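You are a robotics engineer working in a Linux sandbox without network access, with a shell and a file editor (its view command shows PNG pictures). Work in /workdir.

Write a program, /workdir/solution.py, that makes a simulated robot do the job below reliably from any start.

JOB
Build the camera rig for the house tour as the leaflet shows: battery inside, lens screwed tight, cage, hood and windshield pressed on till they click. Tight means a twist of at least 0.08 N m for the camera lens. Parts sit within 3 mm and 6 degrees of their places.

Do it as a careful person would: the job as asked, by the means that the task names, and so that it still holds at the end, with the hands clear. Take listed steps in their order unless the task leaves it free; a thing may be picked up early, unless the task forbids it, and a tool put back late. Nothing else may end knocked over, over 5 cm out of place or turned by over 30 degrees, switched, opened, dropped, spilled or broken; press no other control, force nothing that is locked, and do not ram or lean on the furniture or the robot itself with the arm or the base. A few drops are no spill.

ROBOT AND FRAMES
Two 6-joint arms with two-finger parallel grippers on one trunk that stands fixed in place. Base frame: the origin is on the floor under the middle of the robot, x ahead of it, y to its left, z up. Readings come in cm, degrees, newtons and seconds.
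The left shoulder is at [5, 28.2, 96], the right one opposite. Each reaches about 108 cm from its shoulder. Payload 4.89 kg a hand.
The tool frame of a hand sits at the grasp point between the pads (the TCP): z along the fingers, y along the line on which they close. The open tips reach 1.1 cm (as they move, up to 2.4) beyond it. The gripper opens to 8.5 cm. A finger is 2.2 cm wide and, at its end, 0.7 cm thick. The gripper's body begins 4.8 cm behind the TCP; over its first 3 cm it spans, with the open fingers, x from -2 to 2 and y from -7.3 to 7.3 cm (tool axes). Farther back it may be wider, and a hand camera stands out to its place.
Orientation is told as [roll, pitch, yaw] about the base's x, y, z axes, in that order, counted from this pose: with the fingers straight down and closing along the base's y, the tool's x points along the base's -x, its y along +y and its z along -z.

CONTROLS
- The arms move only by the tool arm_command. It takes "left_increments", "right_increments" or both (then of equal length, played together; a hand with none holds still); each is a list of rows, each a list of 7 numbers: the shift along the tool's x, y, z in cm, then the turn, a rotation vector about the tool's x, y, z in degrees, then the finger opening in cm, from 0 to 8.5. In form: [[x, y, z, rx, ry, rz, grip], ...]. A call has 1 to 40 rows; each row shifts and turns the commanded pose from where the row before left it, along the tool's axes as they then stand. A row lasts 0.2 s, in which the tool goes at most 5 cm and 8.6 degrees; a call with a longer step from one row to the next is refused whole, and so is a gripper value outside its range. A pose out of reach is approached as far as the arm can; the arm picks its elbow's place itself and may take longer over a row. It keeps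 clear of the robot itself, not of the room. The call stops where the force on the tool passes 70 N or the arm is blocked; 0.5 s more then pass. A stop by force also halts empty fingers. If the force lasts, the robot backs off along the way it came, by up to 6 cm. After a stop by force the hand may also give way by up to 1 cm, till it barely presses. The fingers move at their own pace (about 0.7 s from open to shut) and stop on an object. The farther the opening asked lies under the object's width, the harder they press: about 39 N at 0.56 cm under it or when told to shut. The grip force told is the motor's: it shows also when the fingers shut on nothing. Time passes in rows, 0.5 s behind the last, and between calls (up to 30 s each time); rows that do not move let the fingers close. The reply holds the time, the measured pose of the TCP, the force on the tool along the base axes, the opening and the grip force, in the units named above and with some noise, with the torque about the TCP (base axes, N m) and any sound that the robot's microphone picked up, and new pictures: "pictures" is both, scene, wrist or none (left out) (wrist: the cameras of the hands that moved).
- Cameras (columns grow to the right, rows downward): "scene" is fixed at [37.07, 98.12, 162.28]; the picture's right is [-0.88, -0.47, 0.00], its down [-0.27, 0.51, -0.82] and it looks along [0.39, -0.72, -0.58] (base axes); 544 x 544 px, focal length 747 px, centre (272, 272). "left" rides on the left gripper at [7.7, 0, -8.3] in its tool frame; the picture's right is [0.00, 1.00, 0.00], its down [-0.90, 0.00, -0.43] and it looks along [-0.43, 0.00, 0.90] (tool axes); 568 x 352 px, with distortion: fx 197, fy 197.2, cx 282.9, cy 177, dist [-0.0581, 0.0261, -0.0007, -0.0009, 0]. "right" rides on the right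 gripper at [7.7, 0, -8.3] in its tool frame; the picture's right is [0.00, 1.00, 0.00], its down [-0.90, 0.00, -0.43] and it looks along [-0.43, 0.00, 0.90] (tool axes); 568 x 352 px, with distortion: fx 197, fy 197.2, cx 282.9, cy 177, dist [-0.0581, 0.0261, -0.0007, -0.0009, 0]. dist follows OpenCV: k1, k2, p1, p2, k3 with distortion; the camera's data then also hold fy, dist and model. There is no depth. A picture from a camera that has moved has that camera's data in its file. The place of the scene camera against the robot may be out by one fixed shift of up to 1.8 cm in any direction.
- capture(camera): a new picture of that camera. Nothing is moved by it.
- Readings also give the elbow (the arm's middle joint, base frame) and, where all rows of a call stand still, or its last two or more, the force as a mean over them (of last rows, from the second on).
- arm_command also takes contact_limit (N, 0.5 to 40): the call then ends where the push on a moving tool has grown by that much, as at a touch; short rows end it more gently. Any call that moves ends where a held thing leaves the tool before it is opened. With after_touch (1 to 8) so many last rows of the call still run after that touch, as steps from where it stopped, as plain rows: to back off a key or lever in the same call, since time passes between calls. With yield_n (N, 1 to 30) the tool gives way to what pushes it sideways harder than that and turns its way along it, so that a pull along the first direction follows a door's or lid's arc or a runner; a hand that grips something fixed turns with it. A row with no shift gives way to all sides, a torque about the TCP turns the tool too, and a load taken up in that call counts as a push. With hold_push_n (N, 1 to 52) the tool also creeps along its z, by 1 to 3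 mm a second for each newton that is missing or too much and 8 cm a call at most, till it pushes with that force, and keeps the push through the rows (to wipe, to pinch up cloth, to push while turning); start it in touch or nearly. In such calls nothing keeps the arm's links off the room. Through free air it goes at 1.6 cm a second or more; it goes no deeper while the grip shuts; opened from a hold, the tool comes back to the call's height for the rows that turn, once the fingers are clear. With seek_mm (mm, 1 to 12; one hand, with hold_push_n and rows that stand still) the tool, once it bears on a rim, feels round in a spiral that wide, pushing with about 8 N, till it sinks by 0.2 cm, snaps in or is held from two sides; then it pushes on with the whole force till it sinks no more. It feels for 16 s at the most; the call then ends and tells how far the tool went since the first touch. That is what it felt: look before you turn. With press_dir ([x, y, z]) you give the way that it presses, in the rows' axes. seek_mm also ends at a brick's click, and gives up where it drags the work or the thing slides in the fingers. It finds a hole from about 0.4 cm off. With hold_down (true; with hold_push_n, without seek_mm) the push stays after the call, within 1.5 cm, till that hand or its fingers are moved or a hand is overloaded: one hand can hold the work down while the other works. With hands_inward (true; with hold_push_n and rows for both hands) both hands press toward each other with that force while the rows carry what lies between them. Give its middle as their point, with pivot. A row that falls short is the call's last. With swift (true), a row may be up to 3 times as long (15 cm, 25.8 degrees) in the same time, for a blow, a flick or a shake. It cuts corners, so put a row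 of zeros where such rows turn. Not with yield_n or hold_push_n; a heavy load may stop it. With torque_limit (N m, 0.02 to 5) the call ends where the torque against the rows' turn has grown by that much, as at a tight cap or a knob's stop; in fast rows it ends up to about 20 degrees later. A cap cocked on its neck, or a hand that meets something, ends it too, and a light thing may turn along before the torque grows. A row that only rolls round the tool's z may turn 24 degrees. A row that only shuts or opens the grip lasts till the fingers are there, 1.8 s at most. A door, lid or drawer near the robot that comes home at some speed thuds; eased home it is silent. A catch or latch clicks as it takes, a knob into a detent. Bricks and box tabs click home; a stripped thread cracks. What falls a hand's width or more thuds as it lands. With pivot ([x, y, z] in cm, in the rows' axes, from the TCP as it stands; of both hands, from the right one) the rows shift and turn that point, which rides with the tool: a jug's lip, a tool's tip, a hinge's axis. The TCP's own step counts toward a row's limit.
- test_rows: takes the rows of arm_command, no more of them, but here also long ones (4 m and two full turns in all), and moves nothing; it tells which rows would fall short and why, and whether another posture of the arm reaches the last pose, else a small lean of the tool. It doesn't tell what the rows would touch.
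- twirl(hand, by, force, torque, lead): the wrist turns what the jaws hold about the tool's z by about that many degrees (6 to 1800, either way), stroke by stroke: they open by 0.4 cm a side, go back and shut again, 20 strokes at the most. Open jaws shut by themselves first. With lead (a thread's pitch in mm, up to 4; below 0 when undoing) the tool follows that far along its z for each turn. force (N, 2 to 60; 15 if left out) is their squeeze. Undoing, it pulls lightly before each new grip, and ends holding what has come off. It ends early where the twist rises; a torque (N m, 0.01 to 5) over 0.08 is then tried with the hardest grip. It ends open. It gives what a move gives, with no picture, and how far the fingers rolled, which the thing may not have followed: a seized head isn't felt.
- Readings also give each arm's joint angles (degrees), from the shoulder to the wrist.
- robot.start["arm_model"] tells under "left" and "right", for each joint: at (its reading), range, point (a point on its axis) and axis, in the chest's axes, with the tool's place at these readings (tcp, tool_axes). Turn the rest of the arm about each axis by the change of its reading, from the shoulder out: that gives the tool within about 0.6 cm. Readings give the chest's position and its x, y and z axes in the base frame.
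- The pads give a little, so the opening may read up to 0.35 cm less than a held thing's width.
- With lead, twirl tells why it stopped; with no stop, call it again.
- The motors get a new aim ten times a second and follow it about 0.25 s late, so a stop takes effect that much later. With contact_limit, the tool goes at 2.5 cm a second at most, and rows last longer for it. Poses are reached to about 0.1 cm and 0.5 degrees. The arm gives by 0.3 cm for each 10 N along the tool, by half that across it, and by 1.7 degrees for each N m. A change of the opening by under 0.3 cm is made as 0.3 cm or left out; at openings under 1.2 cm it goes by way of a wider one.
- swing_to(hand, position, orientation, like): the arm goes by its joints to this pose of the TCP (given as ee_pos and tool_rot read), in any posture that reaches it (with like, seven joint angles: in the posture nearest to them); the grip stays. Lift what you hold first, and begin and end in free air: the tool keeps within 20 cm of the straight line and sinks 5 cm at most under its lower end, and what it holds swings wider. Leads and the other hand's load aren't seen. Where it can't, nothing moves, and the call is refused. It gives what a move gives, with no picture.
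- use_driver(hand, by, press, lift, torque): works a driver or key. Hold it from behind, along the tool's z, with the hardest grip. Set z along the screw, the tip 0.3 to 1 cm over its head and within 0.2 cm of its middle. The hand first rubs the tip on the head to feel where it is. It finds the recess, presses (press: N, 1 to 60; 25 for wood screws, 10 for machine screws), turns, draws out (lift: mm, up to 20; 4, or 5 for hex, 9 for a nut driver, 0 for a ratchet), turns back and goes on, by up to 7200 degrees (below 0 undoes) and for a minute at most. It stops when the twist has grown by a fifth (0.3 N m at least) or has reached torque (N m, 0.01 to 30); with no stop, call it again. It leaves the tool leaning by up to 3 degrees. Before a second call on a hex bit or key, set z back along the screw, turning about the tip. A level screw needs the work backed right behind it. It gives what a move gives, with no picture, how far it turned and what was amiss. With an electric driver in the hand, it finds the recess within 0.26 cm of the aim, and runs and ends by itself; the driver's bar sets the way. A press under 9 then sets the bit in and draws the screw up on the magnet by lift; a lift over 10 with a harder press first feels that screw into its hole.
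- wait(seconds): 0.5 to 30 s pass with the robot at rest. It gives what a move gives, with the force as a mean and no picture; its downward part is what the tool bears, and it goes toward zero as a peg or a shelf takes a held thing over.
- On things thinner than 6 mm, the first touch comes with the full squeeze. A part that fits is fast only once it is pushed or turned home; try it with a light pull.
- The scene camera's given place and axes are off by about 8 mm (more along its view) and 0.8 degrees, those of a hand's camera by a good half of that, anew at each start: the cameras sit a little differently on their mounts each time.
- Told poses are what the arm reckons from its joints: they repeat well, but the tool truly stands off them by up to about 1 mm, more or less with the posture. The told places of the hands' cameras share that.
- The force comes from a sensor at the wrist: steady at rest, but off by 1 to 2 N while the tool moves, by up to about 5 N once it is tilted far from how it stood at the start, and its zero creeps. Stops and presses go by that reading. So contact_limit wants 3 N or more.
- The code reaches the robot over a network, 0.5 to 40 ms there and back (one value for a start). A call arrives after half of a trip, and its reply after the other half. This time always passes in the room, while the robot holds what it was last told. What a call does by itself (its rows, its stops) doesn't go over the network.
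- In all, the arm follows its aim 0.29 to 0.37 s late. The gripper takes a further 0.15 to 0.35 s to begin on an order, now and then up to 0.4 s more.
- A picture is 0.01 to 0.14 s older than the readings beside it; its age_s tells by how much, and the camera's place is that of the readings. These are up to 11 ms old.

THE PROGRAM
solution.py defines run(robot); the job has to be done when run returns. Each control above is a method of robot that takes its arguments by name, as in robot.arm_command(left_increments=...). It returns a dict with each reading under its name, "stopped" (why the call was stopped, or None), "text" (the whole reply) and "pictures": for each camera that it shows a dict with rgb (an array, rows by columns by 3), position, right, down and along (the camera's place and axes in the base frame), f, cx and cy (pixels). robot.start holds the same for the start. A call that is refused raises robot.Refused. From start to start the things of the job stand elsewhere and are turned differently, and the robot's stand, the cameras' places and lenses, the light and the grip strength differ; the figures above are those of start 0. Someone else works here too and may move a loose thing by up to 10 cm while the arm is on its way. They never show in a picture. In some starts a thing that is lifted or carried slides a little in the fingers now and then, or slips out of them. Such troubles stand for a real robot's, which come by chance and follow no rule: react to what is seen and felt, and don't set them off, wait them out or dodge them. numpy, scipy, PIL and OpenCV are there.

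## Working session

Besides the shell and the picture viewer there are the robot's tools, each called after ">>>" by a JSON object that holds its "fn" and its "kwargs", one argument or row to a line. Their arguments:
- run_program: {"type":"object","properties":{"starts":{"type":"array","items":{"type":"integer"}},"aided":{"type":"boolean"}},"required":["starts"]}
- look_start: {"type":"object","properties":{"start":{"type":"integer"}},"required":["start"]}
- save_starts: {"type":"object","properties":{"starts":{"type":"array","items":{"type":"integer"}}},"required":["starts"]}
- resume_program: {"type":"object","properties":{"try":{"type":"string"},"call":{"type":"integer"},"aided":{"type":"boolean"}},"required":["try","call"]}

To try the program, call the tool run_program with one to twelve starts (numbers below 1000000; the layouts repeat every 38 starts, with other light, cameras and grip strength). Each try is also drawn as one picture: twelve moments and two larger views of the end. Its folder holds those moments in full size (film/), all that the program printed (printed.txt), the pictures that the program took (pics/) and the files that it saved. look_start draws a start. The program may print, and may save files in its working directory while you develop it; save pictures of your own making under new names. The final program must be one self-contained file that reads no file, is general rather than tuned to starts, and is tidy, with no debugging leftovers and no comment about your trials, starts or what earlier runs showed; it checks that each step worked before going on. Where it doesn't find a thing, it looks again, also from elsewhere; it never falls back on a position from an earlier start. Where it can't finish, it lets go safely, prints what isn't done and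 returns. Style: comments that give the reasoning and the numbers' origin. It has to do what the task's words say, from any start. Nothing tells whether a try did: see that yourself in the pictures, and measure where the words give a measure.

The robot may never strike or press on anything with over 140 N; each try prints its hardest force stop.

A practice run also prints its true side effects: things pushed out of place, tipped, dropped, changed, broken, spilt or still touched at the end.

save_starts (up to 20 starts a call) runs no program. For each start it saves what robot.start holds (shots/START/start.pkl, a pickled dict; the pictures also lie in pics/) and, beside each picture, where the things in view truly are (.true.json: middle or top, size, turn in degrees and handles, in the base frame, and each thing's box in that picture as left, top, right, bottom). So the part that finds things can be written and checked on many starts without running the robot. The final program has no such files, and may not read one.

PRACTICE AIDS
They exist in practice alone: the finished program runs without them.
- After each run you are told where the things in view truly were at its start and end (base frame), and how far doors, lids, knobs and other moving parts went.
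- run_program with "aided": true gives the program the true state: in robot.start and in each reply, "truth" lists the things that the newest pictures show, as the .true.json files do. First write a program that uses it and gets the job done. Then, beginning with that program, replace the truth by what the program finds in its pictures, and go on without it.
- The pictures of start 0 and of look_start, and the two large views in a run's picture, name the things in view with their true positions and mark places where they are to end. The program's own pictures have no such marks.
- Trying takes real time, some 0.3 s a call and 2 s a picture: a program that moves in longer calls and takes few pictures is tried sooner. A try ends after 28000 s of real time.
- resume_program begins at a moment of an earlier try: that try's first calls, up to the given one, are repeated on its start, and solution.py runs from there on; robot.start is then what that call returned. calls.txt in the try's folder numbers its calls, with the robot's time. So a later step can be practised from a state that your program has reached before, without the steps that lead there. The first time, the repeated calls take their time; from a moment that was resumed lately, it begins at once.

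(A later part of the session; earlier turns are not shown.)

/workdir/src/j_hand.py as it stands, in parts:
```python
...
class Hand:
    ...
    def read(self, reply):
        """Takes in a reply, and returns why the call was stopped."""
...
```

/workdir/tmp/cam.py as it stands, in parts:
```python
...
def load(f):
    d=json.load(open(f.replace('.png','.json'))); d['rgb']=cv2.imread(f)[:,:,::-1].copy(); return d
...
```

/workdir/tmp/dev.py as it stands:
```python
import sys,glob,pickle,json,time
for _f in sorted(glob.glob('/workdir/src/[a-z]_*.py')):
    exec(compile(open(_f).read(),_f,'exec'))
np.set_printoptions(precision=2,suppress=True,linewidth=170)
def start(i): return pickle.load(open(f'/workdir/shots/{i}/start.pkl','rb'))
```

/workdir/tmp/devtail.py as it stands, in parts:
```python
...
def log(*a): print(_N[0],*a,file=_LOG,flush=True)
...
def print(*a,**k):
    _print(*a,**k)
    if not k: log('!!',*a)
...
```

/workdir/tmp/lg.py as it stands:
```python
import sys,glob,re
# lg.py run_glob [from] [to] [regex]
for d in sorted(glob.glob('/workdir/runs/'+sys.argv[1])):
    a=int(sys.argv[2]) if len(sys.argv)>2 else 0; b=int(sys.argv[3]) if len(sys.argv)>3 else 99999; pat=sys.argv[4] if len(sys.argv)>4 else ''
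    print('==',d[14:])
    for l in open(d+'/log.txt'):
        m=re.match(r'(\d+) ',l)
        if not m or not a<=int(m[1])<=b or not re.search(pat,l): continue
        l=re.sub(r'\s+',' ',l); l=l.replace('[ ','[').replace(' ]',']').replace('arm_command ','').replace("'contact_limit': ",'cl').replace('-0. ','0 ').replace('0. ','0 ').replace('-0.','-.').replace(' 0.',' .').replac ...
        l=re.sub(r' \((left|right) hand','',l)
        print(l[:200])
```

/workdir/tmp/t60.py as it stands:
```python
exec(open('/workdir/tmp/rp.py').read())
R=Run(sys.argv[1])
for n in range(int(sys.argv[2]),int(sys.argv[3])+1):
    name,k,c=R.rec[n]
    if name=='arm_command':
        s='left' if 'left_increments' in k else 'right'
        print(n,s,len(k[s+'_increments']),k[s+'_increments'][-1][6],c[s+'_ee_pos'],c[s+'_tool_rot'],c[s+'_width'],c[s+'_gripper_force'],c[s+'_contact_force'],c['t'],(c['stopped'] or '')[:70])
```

>>> {"fn": "run_program", "kwargs": {
  "starts": [81,82,84,85,86,88],
  "aided": false
}}

```text
start 81: the program ran to its end; ended at 880 s after 344 calls; force stops 0; side effects: none; picture: runs/049_start81/film.png
truly, at the start (base frame, cm): tripod grip middle [78.5, -5.3, 79.0], turned -6.0 degrees; battery pack middle [76.0, 19.0, 77.9], turned 15.0 degrees; video camera middle [65.3, 11.0, 76.3], turned 56.0 degrees; video light middle [96.4, -44.0, 77.2], turned 105.0 degrees; light filter middle [73.9, -43.0, 77.4], turned -90.0 degrees; microphone middle [75.5, -34.9, 78.8], turned -66.0 degrees; camera cage middle [92.7, 21.3, 77.4], turned 113.0 degrees; camera lens middle [95.0, -29.6, 75.9], turned -38.0 degrees; lens hood middle [66.4, -31.1, 75.0], turned -57.0 degrees; foam windshield middle [88.4, -18.8, 75.7], turned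 10.0 degrees
truly, at the end (base frame, cm): tripod grip middle [78.8, 0.2, 79.0], turned -90.0 degrees; video camera middle [76.4, 0.2, 89.0], turned -90.0 degrees; video light middle [76.4, -6.7, 89.4], turned -90.0 degrees; light filter middle [75.6, -6.7, 91.4], turned -90.0 degrees; microphone middle [76.6, 6.9, 90.3], turned -85.0 degrees; camera cage middle [76.7, 0.2, 85.4], turned -90.0 degrees; camera lens middle [73.6, 0.2, 89.6], turned 90.0 degrees; lens hood middle [71.7, 0.2, 89.6], turned 90.0 degrees; foam windshield middle [76.6, 6.9, 93.3], turned -4.0 degrees; parts board middle [81.0, -35.5, 75.2], turned -90.0 degrees
Done.
calls 344 1345s cpu 174s

start 82: the program ran to its end; ended at 908 s after 368 calls; force stops 0; side effects: none; picture: runs/049_start82/film.png
truly, at the start (base frame, cm): tripod grip middle [74.0, 10.9, 79.0], turned 73.0 degrees; battery pack middle [69.3, 25.9, 77.9], turned 142.0 degrees; video camera middle [78.2, 34.7, 76.6], turned 164.0 degrees; video light middle [95.5, -32.4, 77.2], turned 125.0 degrees; light filter middle [73.9, -28.0, 77.4], turned -90.0 degrees; microphone middle [88.9, -23.6, 78.8], turned -143.0 degrees; camera cage middle [90.1, 37.8, 77.4], turned 58.0 degrees; camera lens middle [69.4, -7.7, 76.0], turned 2.0 degrees; lens hood middle [66.1, -30.4, 75.0], turned 8.0 degrees; foam windshield middle [65.7, -18.9, 76.9], turned -115.0 degrees; parts board middle [80.8, 36.4, 75.0], turned -92.0 degrees; parts board middle [81.0, -20.5, 75.2], turned -90.0 degrees
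truly, at the end (base frame, cm): tripod grip middle [77.9, 5.2, 79.0], turned -89.0 degrees; video camera middle [75.6, 5.2, 89.0], turned -90.0 degrees; video light middle [75.6, -1.7, 89.4], turned -90.0 degrees; light filter middle [74.7, -1.7, 91.4], turned -89.0 degrees; microphone middle [75.8, 11.9, 90.3], turned -61.0 degrees; camera cage middle [75.8, 5.2, 85.4], turned -90.0 degrees; camera lens middle [72.7, 5.2, 89.6], turned -90.0 degrees; lens hood middle [70.8, 5.2, 89.6], turned -90.0 degrees; foam windshield middle [75.8, 11.9, 93.3], turned 118.0 degrees; parts board middle [80.8, 36.4, 75.0], turned -92.0 degrees
Looking again, since the tripod seems no longer to be where it was.
Done.
calls 368 1354s cpu 179s

start 84: the program ran to its end; ended at 801 s after 332 calls; force stops 0; side effects: none; picture: runs/049_start84/film.png
truly, at the start (base frame, cm): tripod grip middle [83.8, 3.4, 79.0], turned -86.0 degrees; battery pack middle [72.1, 26.5, 77.9], turned 149.0 degrees; video camera middle [69.8, 36.3, 76.6], turned -16.0 degrees; video light middle [73.3, -30.3, 78.0], turned 138.0 degrees; light filter middle [75.6, -39.3, 77.4], turned -88.0 degrees; microphone middle [88.5, -42.5, 78.8], turned -18.0 degrees; camera cage middle [89.8, 33.8, 77.4], turned 173.0 degrees; camera lens middle [65.6, -23.7, 75.5], turned 74.0 degrees; lens hood middle [90.4, -36.4, 75.8], turned 164.0 degrees; foam windshield middle [94.2, -20.3, 77.6], turned 37.0 degrees; parts board middle [79.8, 29.9, 75.0], turned -85.0 degrees; parts board middle [82.4, -31.5, 75.2], turned -88.0 degrees
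truly, at the end (base frame, cm): tripod grip middle [79.0, 0.3, 79.0], turned -88.0 degrees; video camera middle [76.6, 0.2, 89.0], turned -88.0 degrees; video light middle [76.8, -6.7, 89.4], turned -88.0 degrees; light filter middle [75.8, -6.7, 91.4], turned -88.0 degrees; microphone middle [76.6, 6.9, 90.3], turned -42.0 degrees; camera cage middle [76.9, 0.2, 85.4], turned -88.0 degrees; camera lens middle [73.8, 0.1, 89.6], turned -88.0 degrees; lens hood middle [71.9, 0.1, 89.6], turned -88.0 degrees; foam windshield middle [76.6, 6.9, 93.3], turned 89.0 degrees
Done.
calls 332 1219s cpu 150s

start 85: the program ran to its end; ended at 831 s after 328 calls; force stops 0; side effects: none; picture: runs/049_start85/film.png
truly, at the start (base frame, cm): tripod grip middle [81.3, -3.5, 79.0], turned 175.0 degrees; battery pack middle [80.1, 19.1, 77.9], turned 49.0 degrees; video camera middle [86.1, 24.0, 76.6], turned 106.0 degrees; video light middle [77.9, -22.5, 78.0], turned 33.0 degrees; light filter middle [71.1, -39.6, 77.4], turned -89.0 degrees; microphone middle [65.7, -28.5, 78.8], turned 114.0 degrees; camera cage middle [85.3, 39.0, 77.4], turned -107.0 degrees; camera lens middle [90.2, -44.2, 76.0], turned 178.0 degrees; lens hood middle [87.4, -21.0, 75.8], turned 7.0 degrees; foam windshield middle [94.7, -25.3, 76.9], turned 172.0 degrees; parts board middle [81.5, 27.8, 75.0], turned -80.0 degrees; parts board middle [78.1, -31.9, 75.2], turned -89.0 degrees
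truly, at the end (base frame, cm): tripod grip middle [78.8, -0.2, 79.0], turned -90.0 degrees; video camera middle [76.5, -0.2, 89.0], turned -90.0 degrees; video light middle [76.4, -7.1, 89.4], turned -91.0 degrees; light filter middle [75.5, -7.1, 91.4], turned -91.0 degrees; microphone middle [76.6, 6.5, 90.3], turned -62.0 degrees; camera cage middle [76.7, -0.2, 85.4], turned -90.0 degrees; camera lens middle [73.6, -0.2, 89.6], turned 90.0 degrees; lens hood middle [71.7, -0.2, 89.6], turned 90.0 degrees; foam windshield middle [76.6, 6.5, 93.3], turned -54.0 degrees; parts board middle [78.1, -31.9, 75.2], turned -89.0 degrees
Done.
calls 328 1183s cpu 159s

start 86: the program ran to its end; ended at 933 s after 369 calls; force stops 0; side effects: none; picture: runs/049_start86/film.png
truly, at the start (base frame, cm): tripod grip middle [73.4, -2.3, 79.0], turned -168.0 degrees; battery pack middle [94.2, 19.7, 77.9], turned 63.0 degrees; video camera middle [71.7, 28.7, 76.6], turned -48.0 degrees; video light middle [92.3, -20.8, 78.0], turned 109.0 degrees; light filter middle [73.9, -38.0, 77.4], turned -90.0 degrees; microphone middle [91.4, -40.5, 78.8], turned -173.0 degrees; camera cage middle [86.8, 32.6, 77.4], turned -127.0 degrees; camera lens middle [66.3, -24.2, 75.5], turned -2.0 degrees; lens hood middle [79.4, -26.6, 75.8], turned -18.0 degrees; foam windshield middle [92.3, -28.8, 77.6], turned 45.0 degrees; parts board middle [81.5, 27.1, 75.0], turned -85.0 degrees; parts board middle [81.0, -30.5, 75.2], turned -90.0 degrees
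truly, at the end (base frame, cm): tripod grip middle [79.1, 0.1, 79.0], turned -89.0 degrees; video camera middle [76.8, 0.1, 89.0], turned -89.0 degrees; video light middle [76.9, -6.8, 89.4], turned -89.0 degrees; light filter middle [75.9, -6.8, 91.4], turned 91.0 degrees; microphone middle [76.9, 6.8, 90.3], turned 70.0 degrees; camera cage middle [77.0, 0.1, 85.4], turned -89.0 degrees; lens hood middle [72.0, 0.1, 89.6], turned 91.0 degrees; foam windshield middle [76.9, 6.8, 93.3], turned -34.0 degrees; parts board middle [70.1, -55.2, 75.2], turned -107.0 degrees
Looking again, since the microphone seems no longer to be where it was.
Done.
calls 369 1371s cpu 176s

start 88: the program ran to its end; ended at 973 s after 411 calls; force stops 0; side effects: none; picture: runs/049_start88/film.png
truly, at the start (base frame, cm): tripod grip middle [78.3, 3.3, 79.0], turned 79.0 degrees; battery pack middle [99.1, 43.9, 77.9], turned 2.0 degrees; video camera middle [70.7, 32.7, 75.8], turned 2.0 degrees; video light middle [93.5, -12.5, 78.0], turned 59.0 degrees; light filter middle [77.4, -29.1, 77.4], turned -91.0 degrees; microphone middle [85.3, -33.6, 78.8], turned -162.0 degrees; camera cage middle [86.1, 33.0, 77.4], turned 67.0 degrees; camera lens middle [95.3, -19.1, 76.3], turned -169.0 degrees; lens hood middle [83.7, -17.1, 75.8], turned 63.0 degrees; foam windshield middle [101.3, -28.9, 76.9], turned 78.0 degrees; parts board middle [87.5, 36.7, 75.0], turned -96.0 degrees
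truly, at the end (base frame, cm): tripod grip middle [79.6, 1.0, 79.0], turned -89.0 degrees; video camera middle [77.3, 0.9, 89.0], turned -89.0 degrees; video light middle [77.4, -6.0, 89.4], turned -90.0 degrees; light filter middle [76.4, -6.0, 91.4], turned 90.0 degrees; microphone middle [77.4, 7.7, 90.3], turned -10.0 degrees; camera cage middle [77.5, 1.0, 85.4], turned -89.0 degrees; camera lens middle [74.4, 0.9, 89.6], turned -89.0 degrees; lens hood middle [72.5, 0.9, 89.6], turned -89.0 degrees; foam windshield middle [77.4, 7.7, 93.3], turned 141.0 degrees
Looking again, since the filter seems no longer to be where it was.
Done.
calls 411 1351s cpu 176s
```

View /workdir/runs/049_start86/film.png

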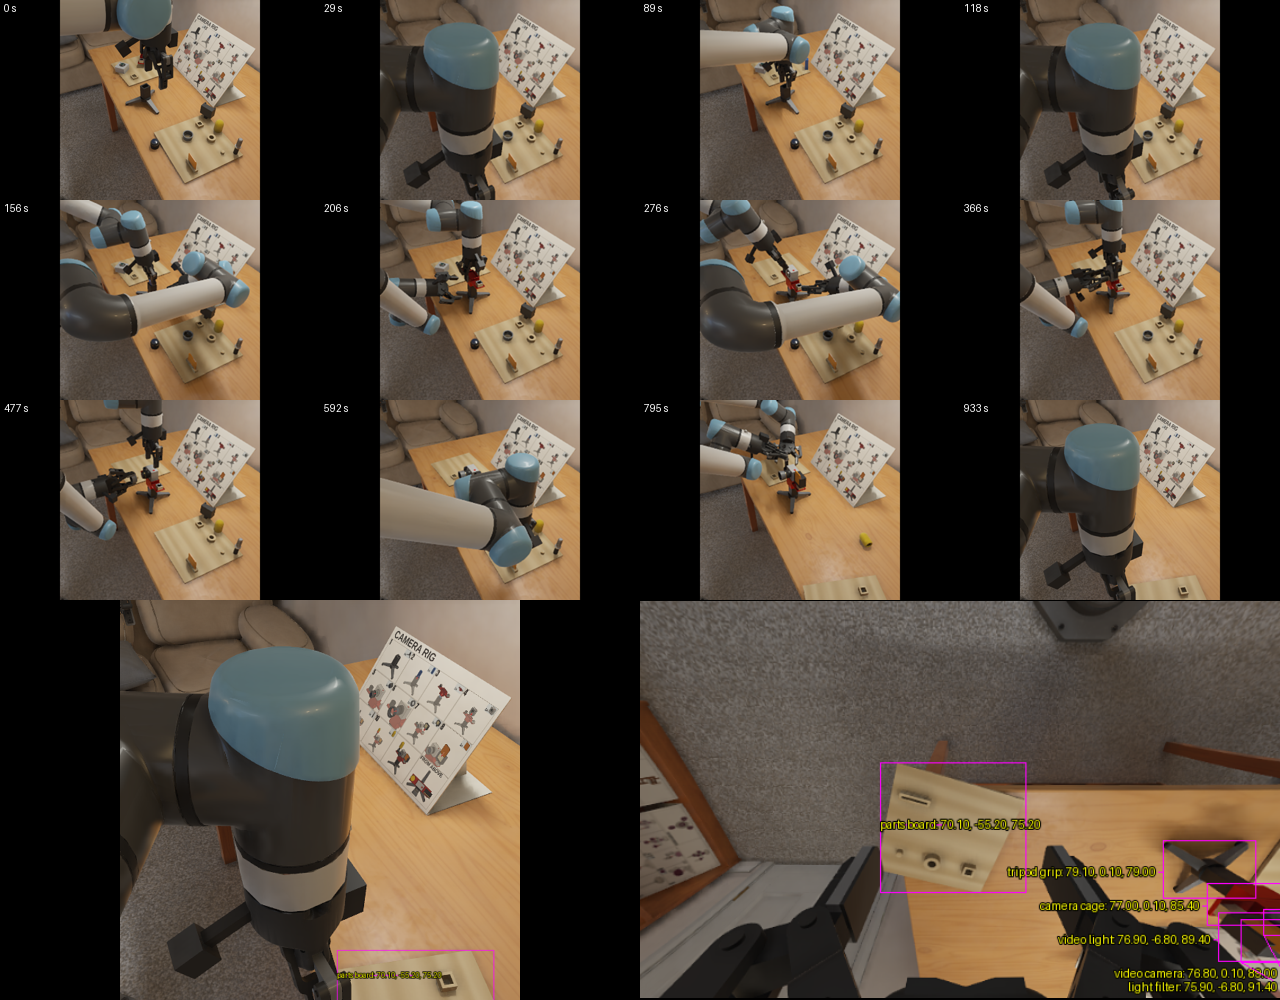

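```bash
cd /workdir; python tmp/lg.py 049_start86 0 999 'find|!!|plan|SEATED|heard' | cut -c1-170; ls runs/049_start86 runs/049_start86/film
```

```text
== 049_start86
30 find leaflet .85 [109.35 4.21 87.3] [0 0 1.] 
30 find left board .82 [81.52 27.05 75.] [0 0 1.] 
30 find right board .83 [81.09 -30.48 75.2] [0 0 1.] 
30 find tripod .87 [73.52 -2.28 79.2] [0 0 1.] 
30 find cage .80 [86.92 32.6 77.29] [0 0 1.] 
30 find camera .86 [71.85 28.7 76.61] [0 .01 1.] 
30 find light .88 [92.38 -20.85 77.93] [0 0 1.] 
30 find windshield .79 [92.32 -28.87 77.28] [.01 -.01 1.] 
30 find battery .95 [94.31 19.65 77.83] [0 0 1.] 
30 find filter .73 [73.83 -38.02 77.39] [0 -.05 1.] 
30 find microphone .86 [91.38 -40.56 78.79] [0 0 1.] 
30 find lens .66 [66.32 -24.16 75.52] [0 -.01 1.] 
30 find hood .71 [79.36 -26.63 75.74] [-.02 -.01 1.] 
30 plan tripod right w3.0 lean 0 final 190s 
38 plan tripod right held final 226s 
45 plan battery left w2.4 lean 15 final 247s 
54 plan battery left held final 267s 
69 SEATED battery [.04 .02 .01 -.02 .02 .01] .92 g1.1 [.06 -.01 .02 -.27 -.2 -.21] .92 g1.0 
69 plan cage left w4.0 lean 0 final 317s 
80 plan cage left held final 343s 
92 > l {cl24.0} [-1.3, .0, -.1] [heard: snap, row 23] 
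96 SEATED cage 
96 plan camera left w5.6 lean 59 final 399s 
107 plan camera left held final 425s 
120 SEATED camera [0 .03 .01 .06 -.07 .02] .80 g0.9 [.01 .05 .01 .19 -.23 .08] .82 g0.9 
120 plan lens right w3.3 lean 1 final 471s 
129 plan lens right held final 494s 
154 SEATED lens 
154 plan hood right w4.1 lean 1 final 718s 
163 plan hood right held final 739s 
177 > r {cl19.0} [-.3, -.8, -2.9] [heard: snap, row 23] 
183 SEATED hood 
183 plan light right w2.2 lean 0 final 828s 
196 plan light right held final 853s 
214 SEATED light [-.01 .09 -.08 0 .1 .01] .79 g0.9 [-.02 .11 -.1 .08 .19 -.29] .79 g0.9 
214 plan filter right w0.3 lean 3 final 910s 
225 plan filter right held final 937s 
226 > r {} [.0, .6, .5] [heard: thud] 
238 SEATED filter [.02 .04 -.01 0 -.01 .02] .61 g0.4 [.02 .19 .07 1.66 -.44 .14] .66 g0.4 
238 plan microphone right w1.6 lean 0 final 992s 
244 !! Looking again, since the microphone seems no longer to be where it was. 
277 find right board .88 [70.08 -55.18 75.2] [0 0 1.] 
288 SEATED battery 
288 SEATED cage 
288 SEATED camera [-.02 .04 -.05 .23 .14 .1] .83 g0.9 [-.04 .07 -.07 .76 .42 .23] .82 g0.9 
288 SEATED lens 
288 SEATED hood 
288 SEATED light [0 .05 -.03 .03 -.06 .03] .74 g0.5 [.01 .05 -.06 -.03 -.21 -.21] .75 g0.6 
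288 SEATED filter [0 .02 -.05 -.04 .03 -.03] .85 g0.7 [-.02 .04 -.11 .34 -.03 .09] .87 g0.7 
288 find windshield .76 [91.54 -34.48 75.63] [.12 .99 -.01] 
288 find microphone .81 [91. -42. 75.09] [-.18 .98 .01] 
288 plan microphone right w1.6 lean 30 final 1115s 
296 plan microphone right held final 1141s 
315 SEATED microphone [.01 -.03 -.03 -.05 .02 -.] .76 g0.4 [0 -.08 -.04 -.52 -.02 -.] .78 g0.4 
315 plan windshield right w3.4 lean 18 final 1204s 
324 plan windshield right held final 1228s 
341 SEATED windshield [-.05 .01 .02 -.05 .04 .] .82 g1.0 [-.06 -.05 .06 -1.68 .43 -.] .89 g1.1 
345 SEATED windshield [-.05 -.03 0 -.07 -.02 -.] .75 g1.0 [-.03 -.06 .03 -.58 -.3 .] .78 g0.9 
354 > l {cl9.0} [.2, .0, 2.4] [heard: snap, row 21] 
368 SEATED battery 
368 SEATED cage 
368 SEATED camera [-.02 .05 -.05 .29 .06 .07] .81 g0.9 [-.01 .09 -.07 .99 .14 .25] .81 g0.8 
368 SEATED lens 
368 SEATED hood 
368 SEATED light [0 .04 -.03 .03 -.1 -.01] .74 g0.5 [.02 .05 -.04 .04 -.3 -.2] .73 g0.5 
368 SEATED filter [0 .02 -.04 -.04 .03 .03] .87 g0.6 [.01 .05 -.08 .3 -.17 .3] .87 g0.7 
368 SEATED microphone [-.01 .02 0 0 .01 -.] .76 g0.8 [.03 .08 1.79 1.9 -1.39 .] .68 g-.4 
368 SEATED windshield 
369 !! Done. 
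369 !! calls 369 1371s cpu 176s 
runs/049_start86:
calls.txt
film
film.png
log.txt
pics
printed.txt
rec.pkl
solution.py
states.pkl

runs/049_start86/film:
00_0s.png
01_29s.png
02_89s.png
03_118s.png
04_156s.png
05_206s.png
06_276s.png
07_366s.png
08_477s.png
09_592s.png
10_795s.png
11_933s.png
```

```bash
cd /workdir; python tmp/t60.py 049_start86 212 230 | cut -c1-220; sed -n 212,230p runs/049_start86/calls.txt | cut -c1-200; cat tmp/rp.py
```

```text
212 right 7 3.58 [77.12, -6.86, 98.06] [0.4, 0.0, -89.7] 3.55 0.1 [0.4, 0.8, 0.8] 573.3 
215 left 35 8.5 [52.0, 52.0, 104.15] [0.2, 0.1, 0.1] 8.51 0.1 [0.2, 0.3, -0.3] 584.0 
216 right 1 1.68 [77.13, -6.85, 98.06] [0.4, 0.0, -89.7] 1.63 0.1 [-0.3, 0.9, 0.1] 585.5 
217 right 27 1.68 [73.37, -37.99, 88.36] [-3.3, 0.3, 90.1] 1.63 0.0 [0.6, 0.7, 0.5] 591.6 
218 right 1 1.68 [73.37, -38.0, 88.34] [-3.3, 0.3, 90.1] 1.63 0.0 [0.5, 0.8, 0.4] 592.5 
219 right 1 1.68 [73.24, -37.92, 88.21] [-3.3, 0.3, 90.1] 1.63 0.0 [0.5, 0.2, 0.4] 593.5 
221 right 1 1.68 [73.23, -37.96, 86.77] [-4.2, -0.4, 86.4] 1.63 0.1 [0.1, 0.5, 0.9] 594.6 
222 right 10 1.68 [73.62, -38.08, 81.85] [-4.2, -0.4, 86.4] 1.63 0.1 [0.3, 0.3, 0.6] 597.3 
223 right 3 1.68 [73.66, -37.98, 81.27] [-4.2, -0.4, 86.4] 1.63 0.0 [0.5, 0.2, 0.4] 598.6 
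224 right 1 0.0 [73.65, -37.97, 81.27] [-4.0, -0.4, 87.4] 0.32 37.7 [0.0, 0.6, 0.5] 600.1 
225 right 5 0.0 [73.6, -38.03, 84.27] [-4.0, -0.2, 86.5] 0.32 37.7 [0.3, 0.4, -4.1] 602.1 
226 right 38 0.0 [75.78, -6.85, 102.17] [0.3, -0.5, -88.7] 0.29 37.6 [0.0, 0.6, 0.5] 610.6 
227 left 29 8.5 [70.03, -9.87, 90.35] [53.5, 60.3, -110.6] 8.51 0.1 [-1.0, -1.2, 0.9] 617.4 
230 right 2 0.0 [75.91, -6.67, 99.36] [0.1, -0.9, -89.2] 0.29 38.3 [0.5, 0.7, 0.3] 620.1 
212 573.3 s arm_command
213 573.3 s capture
214 573.4 s capture
215 584.0 s arm_command
216 585.5 s arm_command
217 591.6 s arm_command
218 592.5 s arm_command
219 593.5 s arm_command
220 593.5 s capture
221 594.6 s arm_command
222 597.3 s arm_command
223 598.6 s arm_command
224 600.1 s arm_command
225 602.1 s arm_command
226 610.6 s arm_command
227 617.4 s arm_command
228 617.4 s capture
229 617.5 s capture
230 620.1 s arm_command
exec(open('/workdir/tmp/dev.py').read())
from PIL import Image
def loadall(f):
    out=[]; f=open(f,'rb')
    while True:
        try: out.append(pickle.load(f))
        except EOFError: return out
def v6(D): return np.r_[D[:3,3],turn_vector(D)]
class Run:
    def __init__(s,pat):
        s.dir=sorted(glob.glob('/workdir/runs/'+pat))[-1]
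        s.rec=loadall(s.dir+'/rec.pkl'); s.start=s.rec[0]; s.Refused=KeyError
        try: s.states=loadall(s.dir+'/states.pkl')
        except FileNotFoundError: s.states=[]
        s.job=Job(s); s.pic=dict(zip([i for i,r in enumerate(s.rec) if i and r[0]=='capture'][::-1],sorted(glob.glob(s.dir+'/pics/*.png'),key=lambda f:int(f.split('/')[-1].split('_')[0]))[::-1])); s.pic=dict(sorted(s.pic.items()))
    def restore(s,n,tag=None):
        st=[x for x in s.states if x[0]<=n and (tag is None or x[1]==tag)][-1][2]; s.set(st); return s.job
    def set(s,st):
        J=s.job; named={t.name:t for t in [J.table,J.leaflet,*J.boards,*J.parts]}
        for k,t in named.items():
            t.pose,t.on,t.fast=st.get(k,(None,0,0))
        for h in J.hands:
            v=st[h.side]; h.eye.error,h.eye.gain,l,h.grasp,h.opening=v[:5]; h.load=named[l] if l else None
            if len(v)>5: h.T,h.q,h.width=v[5:]
    def readings(s,n):
        k=n
        while k>0 and 'left_ee_pos' not in s.rec[k][2]: k-=1
        for h in s.job.hands:
            l=h.load; h.load=None; h.read(s.rec[k][2]); h.load=l
    def capture(s,camera):
        p=dict(s.rec[s.n][2]['pictures'][camera]); p['rgb']=np.array(Image.open(s.pic[s.n]).convert('RGB'))
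        return {'pictures':{camera:p}}
    def view(s,n):
        s.n=n; side=s.rec[n][1]['camera']; s.readings(n)
        return s.job.look(s.job.hands[side=='right'])
def overlay(view,things,scene,zoom=2,centre=None,size=None,col=((0,255,0),(255,0,255),(0,255,255),(255,255,0))):
    im=cv2.resize(view.rgb,None,fx=zoom,fy=zoom,interpolation=cv2.INTER_CUBIC)
    for i,t in enumerate(things):
        e=Edges(view,t.shape,t.pose,view.robot_bulk,[x for x in scene if x is not t])
        for p in (view.project(apply(t.pose,e.points))+.5)*zoom-.5: cv2.circle(im,(int(round(p[0])),int(round(p[1]))),0 if zoom<3 else 1,col[i%4],-1)
    if centre is not None:
        c=(view.project(centre)*zoom).astype(int); im=np.pad(im,((size,size),(size,size),(0,0))); c=np.clip(c,0,np.array(im.shape[1::-1])-2*size)+size
        im=im[c[1]-size//2:c[1]+size//2,c[0]-size//2:c[0]+size//2]
    return im
def save(ims,n=None,f='/workdir/tmp/a.png'):
    n=n or len(ims); ims=list(ims)+[0*ims[0]]*(-len(ims)%n)
    Image.fromarray(np.vstack([np.hstack(ims[i:i+n]) for i in range(0,len(ims),n)])).save(f)
def caps(R,a,b): return [n for n in R.pic if a<=n<=b]
def shot(R,n,names,zoom=3,size=380,fitit=None):
    J=R.restore(n); v=R.view(n); P={p.name:p for p in J.parts}
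    for h in J.hands:
        if h.load: h.load.pose=h.T@inv(h.grasp)
    ts=[P[k] for k in names]
    return overlay(v,ts,J.scene,zoom,ts[0].middle,size)
def path(R,n):
    name,k,c=R.rec[n]
    if name!='arm_command': return None,None,None
    side='left' if 'left_increments' in k else 'right'; R.readings(n-1); h=R.job.hands[side=='right']; T=h.T; out=[T]
    for r in k[side+'_increments']:
        for _ in range(4): T=T@small_move(np.array(r[:6])/4); out.append(T)
    return h,np.array(out),h.width
```

```bash
cd /workdir; cat src/e_parts.py | sed -n 1,139p; cat > tmp/t90.py <<'EOF'
import glob,pickle,re,sys,numpy as np,collections
np.set_printoptions(precision=1,suppress=True,linewidth=200)
def loadall(f):
    out=[]; f=open(f,'rb')
    while True:
        try: out.append(pickle.load(f))
        except Exception: return out
D=collections.defaultdict(list)
for d in sorted(glob.glob('/workdir/runs/0[34]*')):
    try: L=open(d+'/log.txt').read()
    except: continue
    rec=loadall(d+'/rec.pkl')
    for m in re.finditer(r'^(\d+)\s+closed (\w+)',L,re.M):
        n=int(m[1])
        if n+1>=len(rec) or rec[n+1][0]!='arm_command' or rec[n+1][1].get('contact_limit')!=15: continue
        side='left' if 'left_increments' in rec[n][1] else 'right'
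        f=lambda k:np.array(rec[k][2][side+'_contact_force']); tq=lambda k:np.array(rec[k][2][side+'_ft_torque'])
        k=n-1
        if rec[k][0]!='arm_command': continue
        D[m[2]].append((d[14:],n,f(n)-f(k),f(n+1)-f(k),tq(n+1)-tq(k),rec[n][2][side+'_tool_rot']))
for p,v in D.items():
    z=np.array([x[3][2] for x in v]); s=np.array([np.hypot(*x[3][:2]) for x in v])
    print(p,len(v),'fz pct',np.percentile(z,[0,5,50,95,100]),'side',np.percentile(s,[50,95,100]))
    for x in v:
        if abs(x[3][2]-np.median(z))>1.3: print('    ',*x)
for x in D['filter']: print(x[0],x[2],x[3],x[5])
EOF
python tmp/t90.py
```

```text
# ----------------------------------------------------------------------------------------------
# The things of the job. Sizes are measured from close pictures and with the gripper's jaws.
# ----------------------------------------------------------------------------------------------

TABLE_TOP, BOARD_TOP = 74.0, 74.8


def tripod_solids():
    """The origin is on the table under the column; the single leg points back, along +y."""
    solids = walls((3.56, 2.96), (2.5, 1.9), (5.2, 10.0), BLACK)
    solids += [box(3.56, 2.96, (4.0, 5.2), BLACK),
               Turned([(0, 2.4), (2.4, 2.4), (2.4, 4.0), (0, 4.0)], BLACK)]
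    leg = [(r, y, z) for r, width, heights in ((1.5, 2.24, (2.2, 3.83)), (9.23, 1.42, (0.4, 1.08)))
           for y in span(width) for z in heights]
    return solids + [Block(apply(turn(Z, a), leg), GREY) for a in (90, 210, 330)]


def cage_solids():
    """The origin is under the skirt; the round socket is at -x, the square shoe at +x."""
    return (walls((4.58, 3.98), (3.66, 3.06), (0, 2.85), RED)
            + walls((3.66, 3.06), (2.8, 2.2), (1.15, 2.85), RED)
            + walls((6.48, 3.98), (5.73, 3.33), (3.4, 4.57), RED)
            + walls((2.38, 2.38), (1.48, 1.48), (3.4, 4.97), METAL, (6.9, 0))
            + [box(16.4, 3.98, (2.85, 3.4), RED),
               Turned([(1.3, 3.4), (1.3, 5.18), (0.86, 5.18), (0.86, 3.4)], BLACK, (-6.7, 0))])


def camera_solids():
    """The origin is on the back; the lens mount faces +z, the red button +y."""
    button = [(1.7 + 0.52 * np.cos(a), y, 1.58 + 0.52 * np.sin(a))
              for a in np.radians(np.arange(22.5, 360, 45)) for y in (2.7, 2.8)]
    return [box(5.6, 5.54, (0, 3.19), PALE), box(4.37, (-1.31, 2.36), (-0.02, 0), BLACK),
            Turned([(1.64, 3.19), (1.64, 3.2), (0, 3.2)], BLACK, (0, 0.57)),
            Turned([(1.19, 3.2), (1.19, 3.62), (0, 3.62)], METAL, (0, 0.57)),
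            Turned([(0.82, 3.62), (0.82, 3.72), (0, 3.72)], GREEN, (0, 0.57)), Block(button, RED)]


def light_solids():
    """The origin is under the foot; the panel and the rails for the filter face -y."""
    solids = [box(1.38, 1.38, (0, 2.16), BLACK), box(5.38, (-1.0, 1.16), (2.16, 6.44), BLACK),
              box(4.75, (-1.7, -1.0), (2.16, 2.55), BLACK),
              box(4.75, (-1.7, -1.41), (2.55, 2.89), BLACK),
              box(4.0, (-1.02, -1.0), (2.86, 6.26), PANEL)]
    for side in (1, -1):
        solids += [box((side * 2.375, side * 2.69), (-1.7, -1.0), (2.16, 6.44), BLACK),
                   box((side * 2.04, side * 2.375), (-1.7, -1.41), (2.89, 6.44), BLACK)]
    return solids


def ring(outer, inner, top, centre):
    return Turned([(outer, 0.8), (outer, top), (inner, top), (inner, 0.8)], BOARD, centre)


SOLIDS = {
    "table": [box(80, 125, (-3, 0), TABLE)],
    "left board": [box(25, 24, (0, 0.8), BOARD),
                   *walls((2.95, 3.55), (1.95, 2.55), (0.8, 2.0), BOARD, (-7, -7))],
    "right board": [box(25, 24, (0, 0.8), BOARD), ring(1.65, 0.85, 2.4, (6, -1)),
                    ring(0.65, 0, 2.0, (6, -8)),
                    *walls((2.5, 2.5), (1.5, 1.5), (0.8, 2.2), BOARD, (6, 7)),
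                    *walls((1.4, 5.7), (0.4, 4.7), (0.8, 2.0), BOARD, (-7, -7.5))],
    "leaflet": [box((0.5, 19.5), 42, (0, 0.15), PAPER), box((14, 14.2), 26, (0, 24), PAPER),
                Block([(x + d, y, z) for y in span(42.1) for x, z in ((0, 0.1), (14.9, 26.6))
                       for d in (0, 0.15)], PAPER)],
    "tripod": tripod_solids(),
    "battery": [box(2.4, 1.8, (0, 6.2), BLUE)],
    "cage": cage_solids(),
    "camera": camera_solids(),
    "lens": [Turned([(0, 0.65), (1.22, 0.65), (1.22, 0), (1.61, 0), (1.66, 2.0)], BLACK),
             Turned([(1.66, 2.0), (1.66, 2.2)], METAL),
             Turned([(1.66, 2.2), (1.62, 2.36), (1.33, 2.36), (1.33, 3.0), (1.1, 3.0)], BLACK),
             Turned([(1.1, 3.0), (0, 3.05)], GLASS)],
    "hood": [Turned([(1.45, 0), (1.81, 0), (1.81, 0.72), (2.04, 0.72), (2.04, 2.0), (1.68, 2.0),
                     (1.68, 0.8), (1.45, 0.8), (1.45, 0)], GREY)],
    "light": light_solids(),
    "filter": [Block([(side * x, y, z) for side in (1, -1) for y in span(0.28)
                      for x, z in ((2.3, 0), (2.3, 4.82), (1.91, 5.32))], ORANGE)],
    "microphone": [Turned([(0, 0), (0.77, 0), (0.77, 3.82)], BLACK),
                   Turned([(0, 3.82), (1.1, 3.82), (1.1, 4.25), (0.8, 4.25), (0.8, 7.85),
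                           (0.6, 8.15), (0, 8.15)], METAL)],
    "windshield": [Turned([(0, 3.9), (0.85, 3.9), (0.85, 0), (1.4, 0), (1.69, 0.42), (1.69, 4.14),
                           (1.55, 4.79), (1.18, 5.39), (0, 5.7)], YELLOW)],
}
BULKS = {
    "table": crate(80, 125, (-74, 0)),
    "left board": crate(25, 24, (0, 0.8)) + crate(2.95, 3.55, (0, 2.0)).at(shift(-7, -7)),
    "right board": sum((crate(x, y, (0, top)).at(shift(*centre)) for x, y, top, centre in (
        (25, 24, 0.8, (0, 0)), (3.3, 3.3, 2.4, (6, -1)), (1.3, 1.3, 2.0, (6, -8)),
        (2.5, 2.5, 2.2, (6, 7)), (1.4, 5.7, 2.0, (-7, -7.5)))), NOTHING),
    "leaflet": crate((0, 9), 42, (0, 30.5)).at(turn(Y, 29.3)) + crate((8, 19.5), 42, (0, 14)),
    "tripod": sum((crate(8.6, 2.24, 1.2).at(turn(Z, a) @ shift(5.0, 0, 2.0) @ turn(Y, 19.5))
                   for a in (90, 210, 330)), crate(3.56, 2.96, (4, 10)) + crate(4.8, 4.8, (0, 4))),
    "battery": crate(2.4, 1.8, (0, 6.2)),
    "cage": (crate(4.58, 3.98, (0, 2.85)) + crate(16.4, 3.98, (2.85, 3.4))
             + crate(6.48, 3.98, (3.4, 4.57)) + crate((5.71, 8.09), 2.38, (3.4, 4.97))
             + crate((-8.0, -5.4), 2.6, (3.4, 5.18))),
    "camera": (crate(5.6, 5.54, (0, 3.2)) + crate(2.4, (-0.63, 1.77), (3.2, 3.72))
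               + crate((0.8, 2.6), (2.7, 2.9), (0.7, 2.5))),     # no finger may near the button
    "lens": drum(1.66, (0, 3.0)),
    "hood": drum(2.04, (0, 2.0)),
    "light": sum((crate(x, (-1.7, -1.0), z) for x, z in (
        (5.38, (2.16, 2.89)), ((2.04, 2.69), (2.16, 6.44)), ((-2.69, -2.04), (2.16, 6.44)))),
        crate(1.38, 1.38, (0, 2.16)) + crate(5.38, (-1.0, 1.16), (2.16, 6.44))),
    "filter": crate(4.6, 0.28, (0, 5.32)),
    "microphone": crate(1.6, 1.6, (0, 8.15)) + crate(2.2, 2.2, (3.65, 4.45)),
    "windshield": drum(1.69, (0, 5.7)),
}


class Thing:
    """Something on the table. spins: how many turns about its z leave it the same. ups: which of
    its own directions may point up when it lies about; with none it only ever stands flat."""

    def __init__(self, name, spins=1, ups=(), yaws=range(0, 360, 15)):
        self.name, self.shape, self.bulk, self.ups = name, Shape(SOLIDS[name]), BULKS[name], ups
        self.symmetries = turn(Z, np.arange(0, 360, 360 / spins))
        self.stances = np.zeros((0, 4, 4))
        for up in ups or [Z]:
            for T in turn(Z, yaws) @ inv(frame((0, 0, 0), up, Y if up[0] else X)):
                if not (gap(T @ self.symmetries, self.stances[:, None])[1] < 1).any():
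                    self.stances = np.r_[self.stances, [T]]
        self.pose, self.doubted = None, False
        self.views = []         # the pictures that show it where it is now

    @property
    def middle(self):
        return apply(self.pose, self.shape.middle)

    @property
    def upended(self):
        return self.pose @ shift(z=self.shape.high[2]) @ turn(Y, 180)

    def like(self, T, other):
        """Of the poses that look just like T, the one that is nearest to the other."""
        if len(self.symmetries) > 2:
            return frame(T[:3, 3], T[:3, 2], align(other[:3, 2], T[:3, 2])[:3, :3] @ other[:3, 0])
        return (T @ self.symmetries)[gap(T @ self.symmetries, other)[1].argmin()]
tripod 49 fz pct [-5.  -4.9 -4.5 -3.9 -3.7] side [0.4 1.1 1.8]
battery 61 fz pct [-2.  -1.8 -1.2 -0.5 -0.3] side [0.4 1.  1. ]
cage 47 fz pct [-2.6 -2.4 -1.8 -1.1 -1. ] side [0.4 0.9 1.5]
camera 49 fz pct [-3.1 -2.6 -2.1 -1.5 -1.1] side [0.5 0.9 1.3]
lens 62 fz pct [-1.8 -1.6 -1.  -0.4  0.3] side [0.4 1.1 1.6]
hood 44 fz pct [-1.6 -1.4 -0.7 -0.1  0.5] side [0.4 1.2 1.4]
light 44 fz pct [-2.6 -2.1 -1.2 -0.5 -0.4] side [0.4 1.1 1.7]
     030_start6 249 [-0.6 -0.8 -0.2] [-0.2 -1.7 -2.6] [0.2 0.  0. ] [1.4, 15.4, 125.4]
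filter 46 fz pct [-4.5 -4.  -0.7 -0.2  0.6] side [0.4 1.3 1.7]
     041_start25 307 [-0.1 -0.2  1.1] [-0.1 -0.3 -4.4] [-0.1  0.2 -0. ] [-7.2, -0.1, 80.7]
     041_start32 232 [0.4 0.1 0.5] [ 0.3 -0.5 -4. ] [-0.2  0.3  0. ] [-7.0, 0.0, 88.2]
     041_start33 276 [ 0.2 -0.2 -0.1] [-0.6  1.3 -3.9] [-0.  -0.1  0.1] [-4.8, -0.3, 93.4]
     049_start86 224 [-0.5  0.4  0.1] [-0.2  0.2 -4.5] [-0.1  0.2  0. ] [-4.0, -0.4, 87.4]
microphone 45 fz pct [-2.6 -1.4 -0.9 -0.4  0. ] side [0.5 1.2 1.3]
     041_start40 350 [0.1 0.1 0.3] [-0.4  0.2 -2.6] [-0.  -0.1 -0. ] [3.4, 0.6, -8.2]
windshield 44 fz pct [-2.1 -1.4 -0.6  0.2  0.7] side [0.4 0.8 1. ]
     041_start34 325 [0.1 0.3 0.2] [-0.2  0.4 -2.1] [-0.  -0.2 -0.1] [3.7, -26.3, -5.1]
     049_start85 283 [ 0.3 -0.3  0.4] [0.9 0.2 0.7] [ 0.   0.1 -0. ] [-0.2, -0.6, -6.0]
030_start10 [-0.8  0.3 -0.4] [-0.1  0.  -1.5] [-3.5, 0.0, 89.6]
030_start6 [1.  0.  0.2] [-0.6 -0.4 -0.9] [-4.0, 0.5, 88.9]
031_start10 [-0.1  0.2  0.2] [ 0.5  0.9 -0.6] [-2.8, 0.4, 89.7]
032_start0 [-0.4  0.1  0.5] [-1.3 -0.4  0.6] [-2.4, -0.1, 79.3]
032_start4 [-1.4 -0.1  0.2] [-0.5  0.  -0.9] [-3.0, -0.3, 98.5]
032_start5 [ 0.1  0.  -0.1] [-0.4  0.1 -0.8] [-2.8, 0.7, 89.8]
032_start7 [ 0.7  0.3 -0.3] [ 0.3  1.  -1.1] [-3.4, 0.0, 89.8]
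033_start5 [0.3 0.5 4.9] [ 0.1  0.1 -0.2] [-1.1, -0.4, -56.4]
033_start5 [0.8 0.3 4.3] [ 0.5 -0.3 -0.4] [-1.0, 0.0, -56.4]
035_start5 [0.  0.1 0.1] [-0.3 -0.3 -0.6] [0.0, -0.2, -56.7]
037_start24 [ 0.1 -0.1  0.3] [-0.4  0.  -0.3] [-4.7, 0.6, 89.9]
037_start24 [-1.   0.3 -0.1] [-0.2  0.2 -0.4] [5.0, -0.2, 89.0]
037_start27 [ 0.  -0.1 -0.1] [ 0.1  0.4 -0.6] [-2.7, 0.3, 89.9]
037_start30 [ 1.2 -0.7  0.4] [-0.6 -0.3 -0.5] [-3.2, 0.7, 94.7]
037_start31 [-0.5  0.   0.1] [ 0.4 -0.5 -1.4] [-4.0, 0.5, 89.0]
037_start37 [-0.5  0.1  0.3] [ 0.2 -0.2 -0.8] [4.3, -0.8, -94.7]
041_start25 [-0.1 -0.2  1.1] [-0.1 -0.3 -4.4] [-7.2, -0.1, 80.7]
041_start26 [0.  0.  0.2] [ 0.1  0.1 -0.8] [-3.3, 0.5, 78.9]
041_start29 [ 0.  -0.1  0.3] [ 0.1 -0.4 -0.9] [0.2, -0.1, -70.1]
041_start32 [0.4 0.1 0.5] [ 0.3 -0.5 -4. ] [-7.0, 0.0, 88.2]
041_start33 [ 0.2 -0.2 -0.1] [-0.6  1.3 -3.9] [-4.8, -0.3, 93.4]
041_start34 [ 1.4  0.1 -0.8] [-0.2 -0.5 -0.7] [-3.5, 0.3, 85.5]
041_start38 [0.3 0.3 0.5] [-0.4 -0.3 -0.4] [-3.3, 0.8, 79.4]
041_start39 [-0.5  0.5 -0.1] [-0.9 -0.1 -0.3] [4.8, -1.0, -78.7]
041_start40 [0.9 0.  0. ] [ 0.1 -0.3 -1.1] [-3.1, 0.9, 85.4]
043_start49 [1.5 0.  0.4] [-0.2 -0.2 -0.8] [-3.0, 0.5, 88.3]
043_start49 [-0.4  0.1  0.1] [ 0.   1.3 -0.4] [-0.5, 1.2, 88.4]
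043_start54 [-0.1  0.1  0.3] [ 0.   0.2 -0.4] [-3.5, 0.1, 89.4]
043_start60 [-0.7 -0.1  0. ] [ 0.   0.  -0.6] [-2.9, 0.7, 86.4]
043_start64 [0.5 0.2 0.3] [ 0.5 -0.4 -0.6] [-3.9, 0.9, 80.8]
043_start72 [-0.2  0.  -0.1] [ 0.   0.  -0.6] [-3.6, 0.2, 85.9]
043_start74 [-0.7  0.4  0.1] [ 0.7  0.7 -0.6] [-4.2, 0.1, 93.7]
044_start76 [ 1.9 -0.5 -0.1] [ 0.3 -0.6 -0.8] [-2.9, 1.0, 79.7]
044_start77 [ 0.1  0.1 -0.3] [ 0.1  0.  -0.9] [3.0, 0.4, -77.6]
044_start78 [ 0.1  0.1 -0.2] [ 0.1 -0.3 -0.3] [-2.5, 0.6, 86.3]
044_start79 [-0.1  0.   0.3] [-0.3  0.4  0. ] [-2.8, 0.7, 89.3]
044_start80 [ 2.  -0.5  0.7] [ 0.1 -0.5 -0.4] [-3.5, 0.0, 97.5]
044_start83 [-0.1  0.  -0.2] [ 0.3  0.  -0.9] [-3.4, 1.8, 89.6]
047_start79 [0.2 0.3 0. ] [ 0.1  0.1 -0.7] [-12.4, -12.5, 41.6]
048_start79 [-0.8  0.4 -0.8] [-1.5  0.9 -1.6] [-11.8, -12.8, 41.9]
049_start81 [ 1.   0.2 -0.4] [-0.3  0.  -0.8] [-3.4, 0.4, 89.9]
049_start82 [-0.3  0.   0.1] [ 0.2 -0.4 -0.9] [-3.9, 0.4, 89.6]
049_start84 [-0.2  0.   0.2] [-0.7 -0.4 -0.2] [-2.8, 0.4, 92.3]
049_start85 [0.4 0.1 0. ] [ 0.4  0.  -1.4] [-3.7, 0.6, 90.6]
049_start86 [-0.5  0.4  0.1] [-0.2  0.2 -4.5] [-4.0, -0.4, 87.4]
049_start88 [-0.7 -0.1  0. ] [ 0.  -0.1 -0.7] [-3.4, 0.4, 87.7]
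```

```bash
cd /workdir; python tmp/lg.py 041_start25 306 325 'find|!!|plan|heard|confirm' | cut -c1-150; python tmp/lg.py 041_start32 226 262 'find|!!|plan|heard|confirm' | cut -c1-150;  python tmp/lg.py 041_start33 270 300 'find|!!|plan|heard|confirm' | cut -c1-150; grep -l thud runs/04*/log.txt; sed -n 1,100p src/a_base.py
```

```text
== 041_start25
308 plan filter right held final 1161s 
323 plan microphone left w1.6 lean 30 final 1609s 
== 041_start32
226 confirm [.1 -.02 .08 -2.57 .04 -5.69] .46 
226 plan filter right w0.3 lean 7 final 929s 
228 confirm [.04 -.16 .03 -.8 -.69 3.31] .59 
233 plan filter right held final 939s 
246 plan microphone right w1.6 lean 31 final 987s 
252 confirm [.02 -.11 .03 -.76 -.19 1.76] .74 
257 plan microphone right held final 1006s 
== 041_start33
272 confirm [-.03 -.03 -.02 -.47 -.16 -1.47] .69 
277 plan filter right held final 1063s 
292 plan microphone left w1.6 lean 0 final 1109s 
296 confirm [.08 -.08 0 -.03 -.03 1.31] .87 
runs/041_start25/log.txt
runs/041_start26/log.txt
runs/041_start34/log.txt
runs/041_start39/log.txt
runs/043_start49/log.txt
runs/044_start77/log.txt
runs/044_start79/log.txt
runs/049_start86/log.txt
import functools
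import itertools
import re

import cv2
import numpy as np
from scipy import ndimage
from scipy.spatial import ConvexHull
from scipy.spatial.transform import Rotation

# ----------------------------------------------------------------------------------------------
# Poses: 4 x 4 matrices or stacks of them, lengths in cm, angles in degrees
# ----------------------------------------------------------------------------------------------

X, Y, Z = np.eye(3)
FINGERS_DOWN = np.diag([-1.0, 1.0, -1.0])       # the tool's axes at roll = pitch = yaw = 0


def unit(v):
    v = np.asarray(v, float)
    return v / np.maximum(np.linalg.norm(v, axis=-1, keepdims=True), 1e-12)


def pose(place=(0, 0, 0), axes=np.eye(3)):
    """One pose, or a stack of them where places or axes are stacked."""
    T = np.zeros(np.broadcast_shapes(np.shape(place)[:-1], np.shape(axes)[:-2]) + (4, 4))
    T[..., :3, :3], T[..., :3, 3], T[..., 3, 3] = axes, place, 1
    return T


def shift(x=0.0, y=0.0, z=0.0):
    return pose((x, y, z))


def turn(axis, degrees=1.0):
    """A turn about the axis; an axis that is not a unit vector scales the angle."""
    vector = np.asarray(axis, float) * np.asarray(degrees, float)[..., None]
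    axes = Rotation.from_rotvec(vector.reshape(-1, 3), degrees=True).as_matrix()
    return pose(axes=axes.reshape(*vector.shape, 3))


def inv(T):
    axes = np.swapaxes(T[..., :3, :3], -1, -2)
    return pose(-(axes @ T[..., :3, 3:])[..., 0], axes)


def apply(T, points):
    """Points (n, 3) moved by one pose, or by each of a stack of poses."""
    points = np.asarray(points, float)
    if T.ndim == 2:
        return points @ T[:3, :3].T + T[:3, 3]
    return points @ np.swapaxes(T[..., :3, :3], -1, -2) + T[..., None, :3, 3]


def turn_vector(T):
    return Rotation.from_matrix(T[..., :3, :3]).as_rotvec(degrees=True)


def angle_between(a, b):
    return np.degrees(np.arccos(np.clip((unit(a) * unit(b)).sum(-1), -1, 1)))


def angle_about(axis, a, b):
    """The signed angle from a to b, seen along the unit axis."""
    flat = (a * b).sum(-1) - (a * axis).sum(-1) * (b * axis).sum(-1)
    return np.degrees(np.arctan2((np.cross(a, b) * axis).sum(-1), flat))


def align(a, b):
    """The shortest turn that takes direction a to direction b."""
    return turn(unit(np.cross(a, b)), angle_between(a, b))


def frame(place, z, x):
    """The pose at place with this z axis, and its x axis as near to x as can be."""
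    z = unit(z)
    y = unit(np.cross(z, x))
    return pose(place, np.stack(np.broadcast_arrays(np.cross(y, z), y, z), -1))


def squared(T):
    """Rid of the rounding errors that pile up in long chains of products."""
    return frame(T[:3, 3], T[:3, 2], T[:3, 0])


def blend(A, B, shares):
    between = pose(A[:3, 3] + np.multiply.outer(shares, B[:3, 3] - A[:3, 3]), A[:3, :3])
    return between @ turn(turn_vector(inv(A) @ B), shares)


def gap(A, B):
    """The distance and the angle between two poses."""
    D = inv(A) @ B
    cosine = (D[..., 0, 0] + D[..., 1, 1] + D[..., 2, 2] - 1) / 2
    return np.linalg.norm(D[..., :3, 3], axis=-1), np.degrees(np.arccos(np.clip(cosine, -1, 1)))


def wrap(degrees):
    return (degrees + 180) % 360 - 180
```

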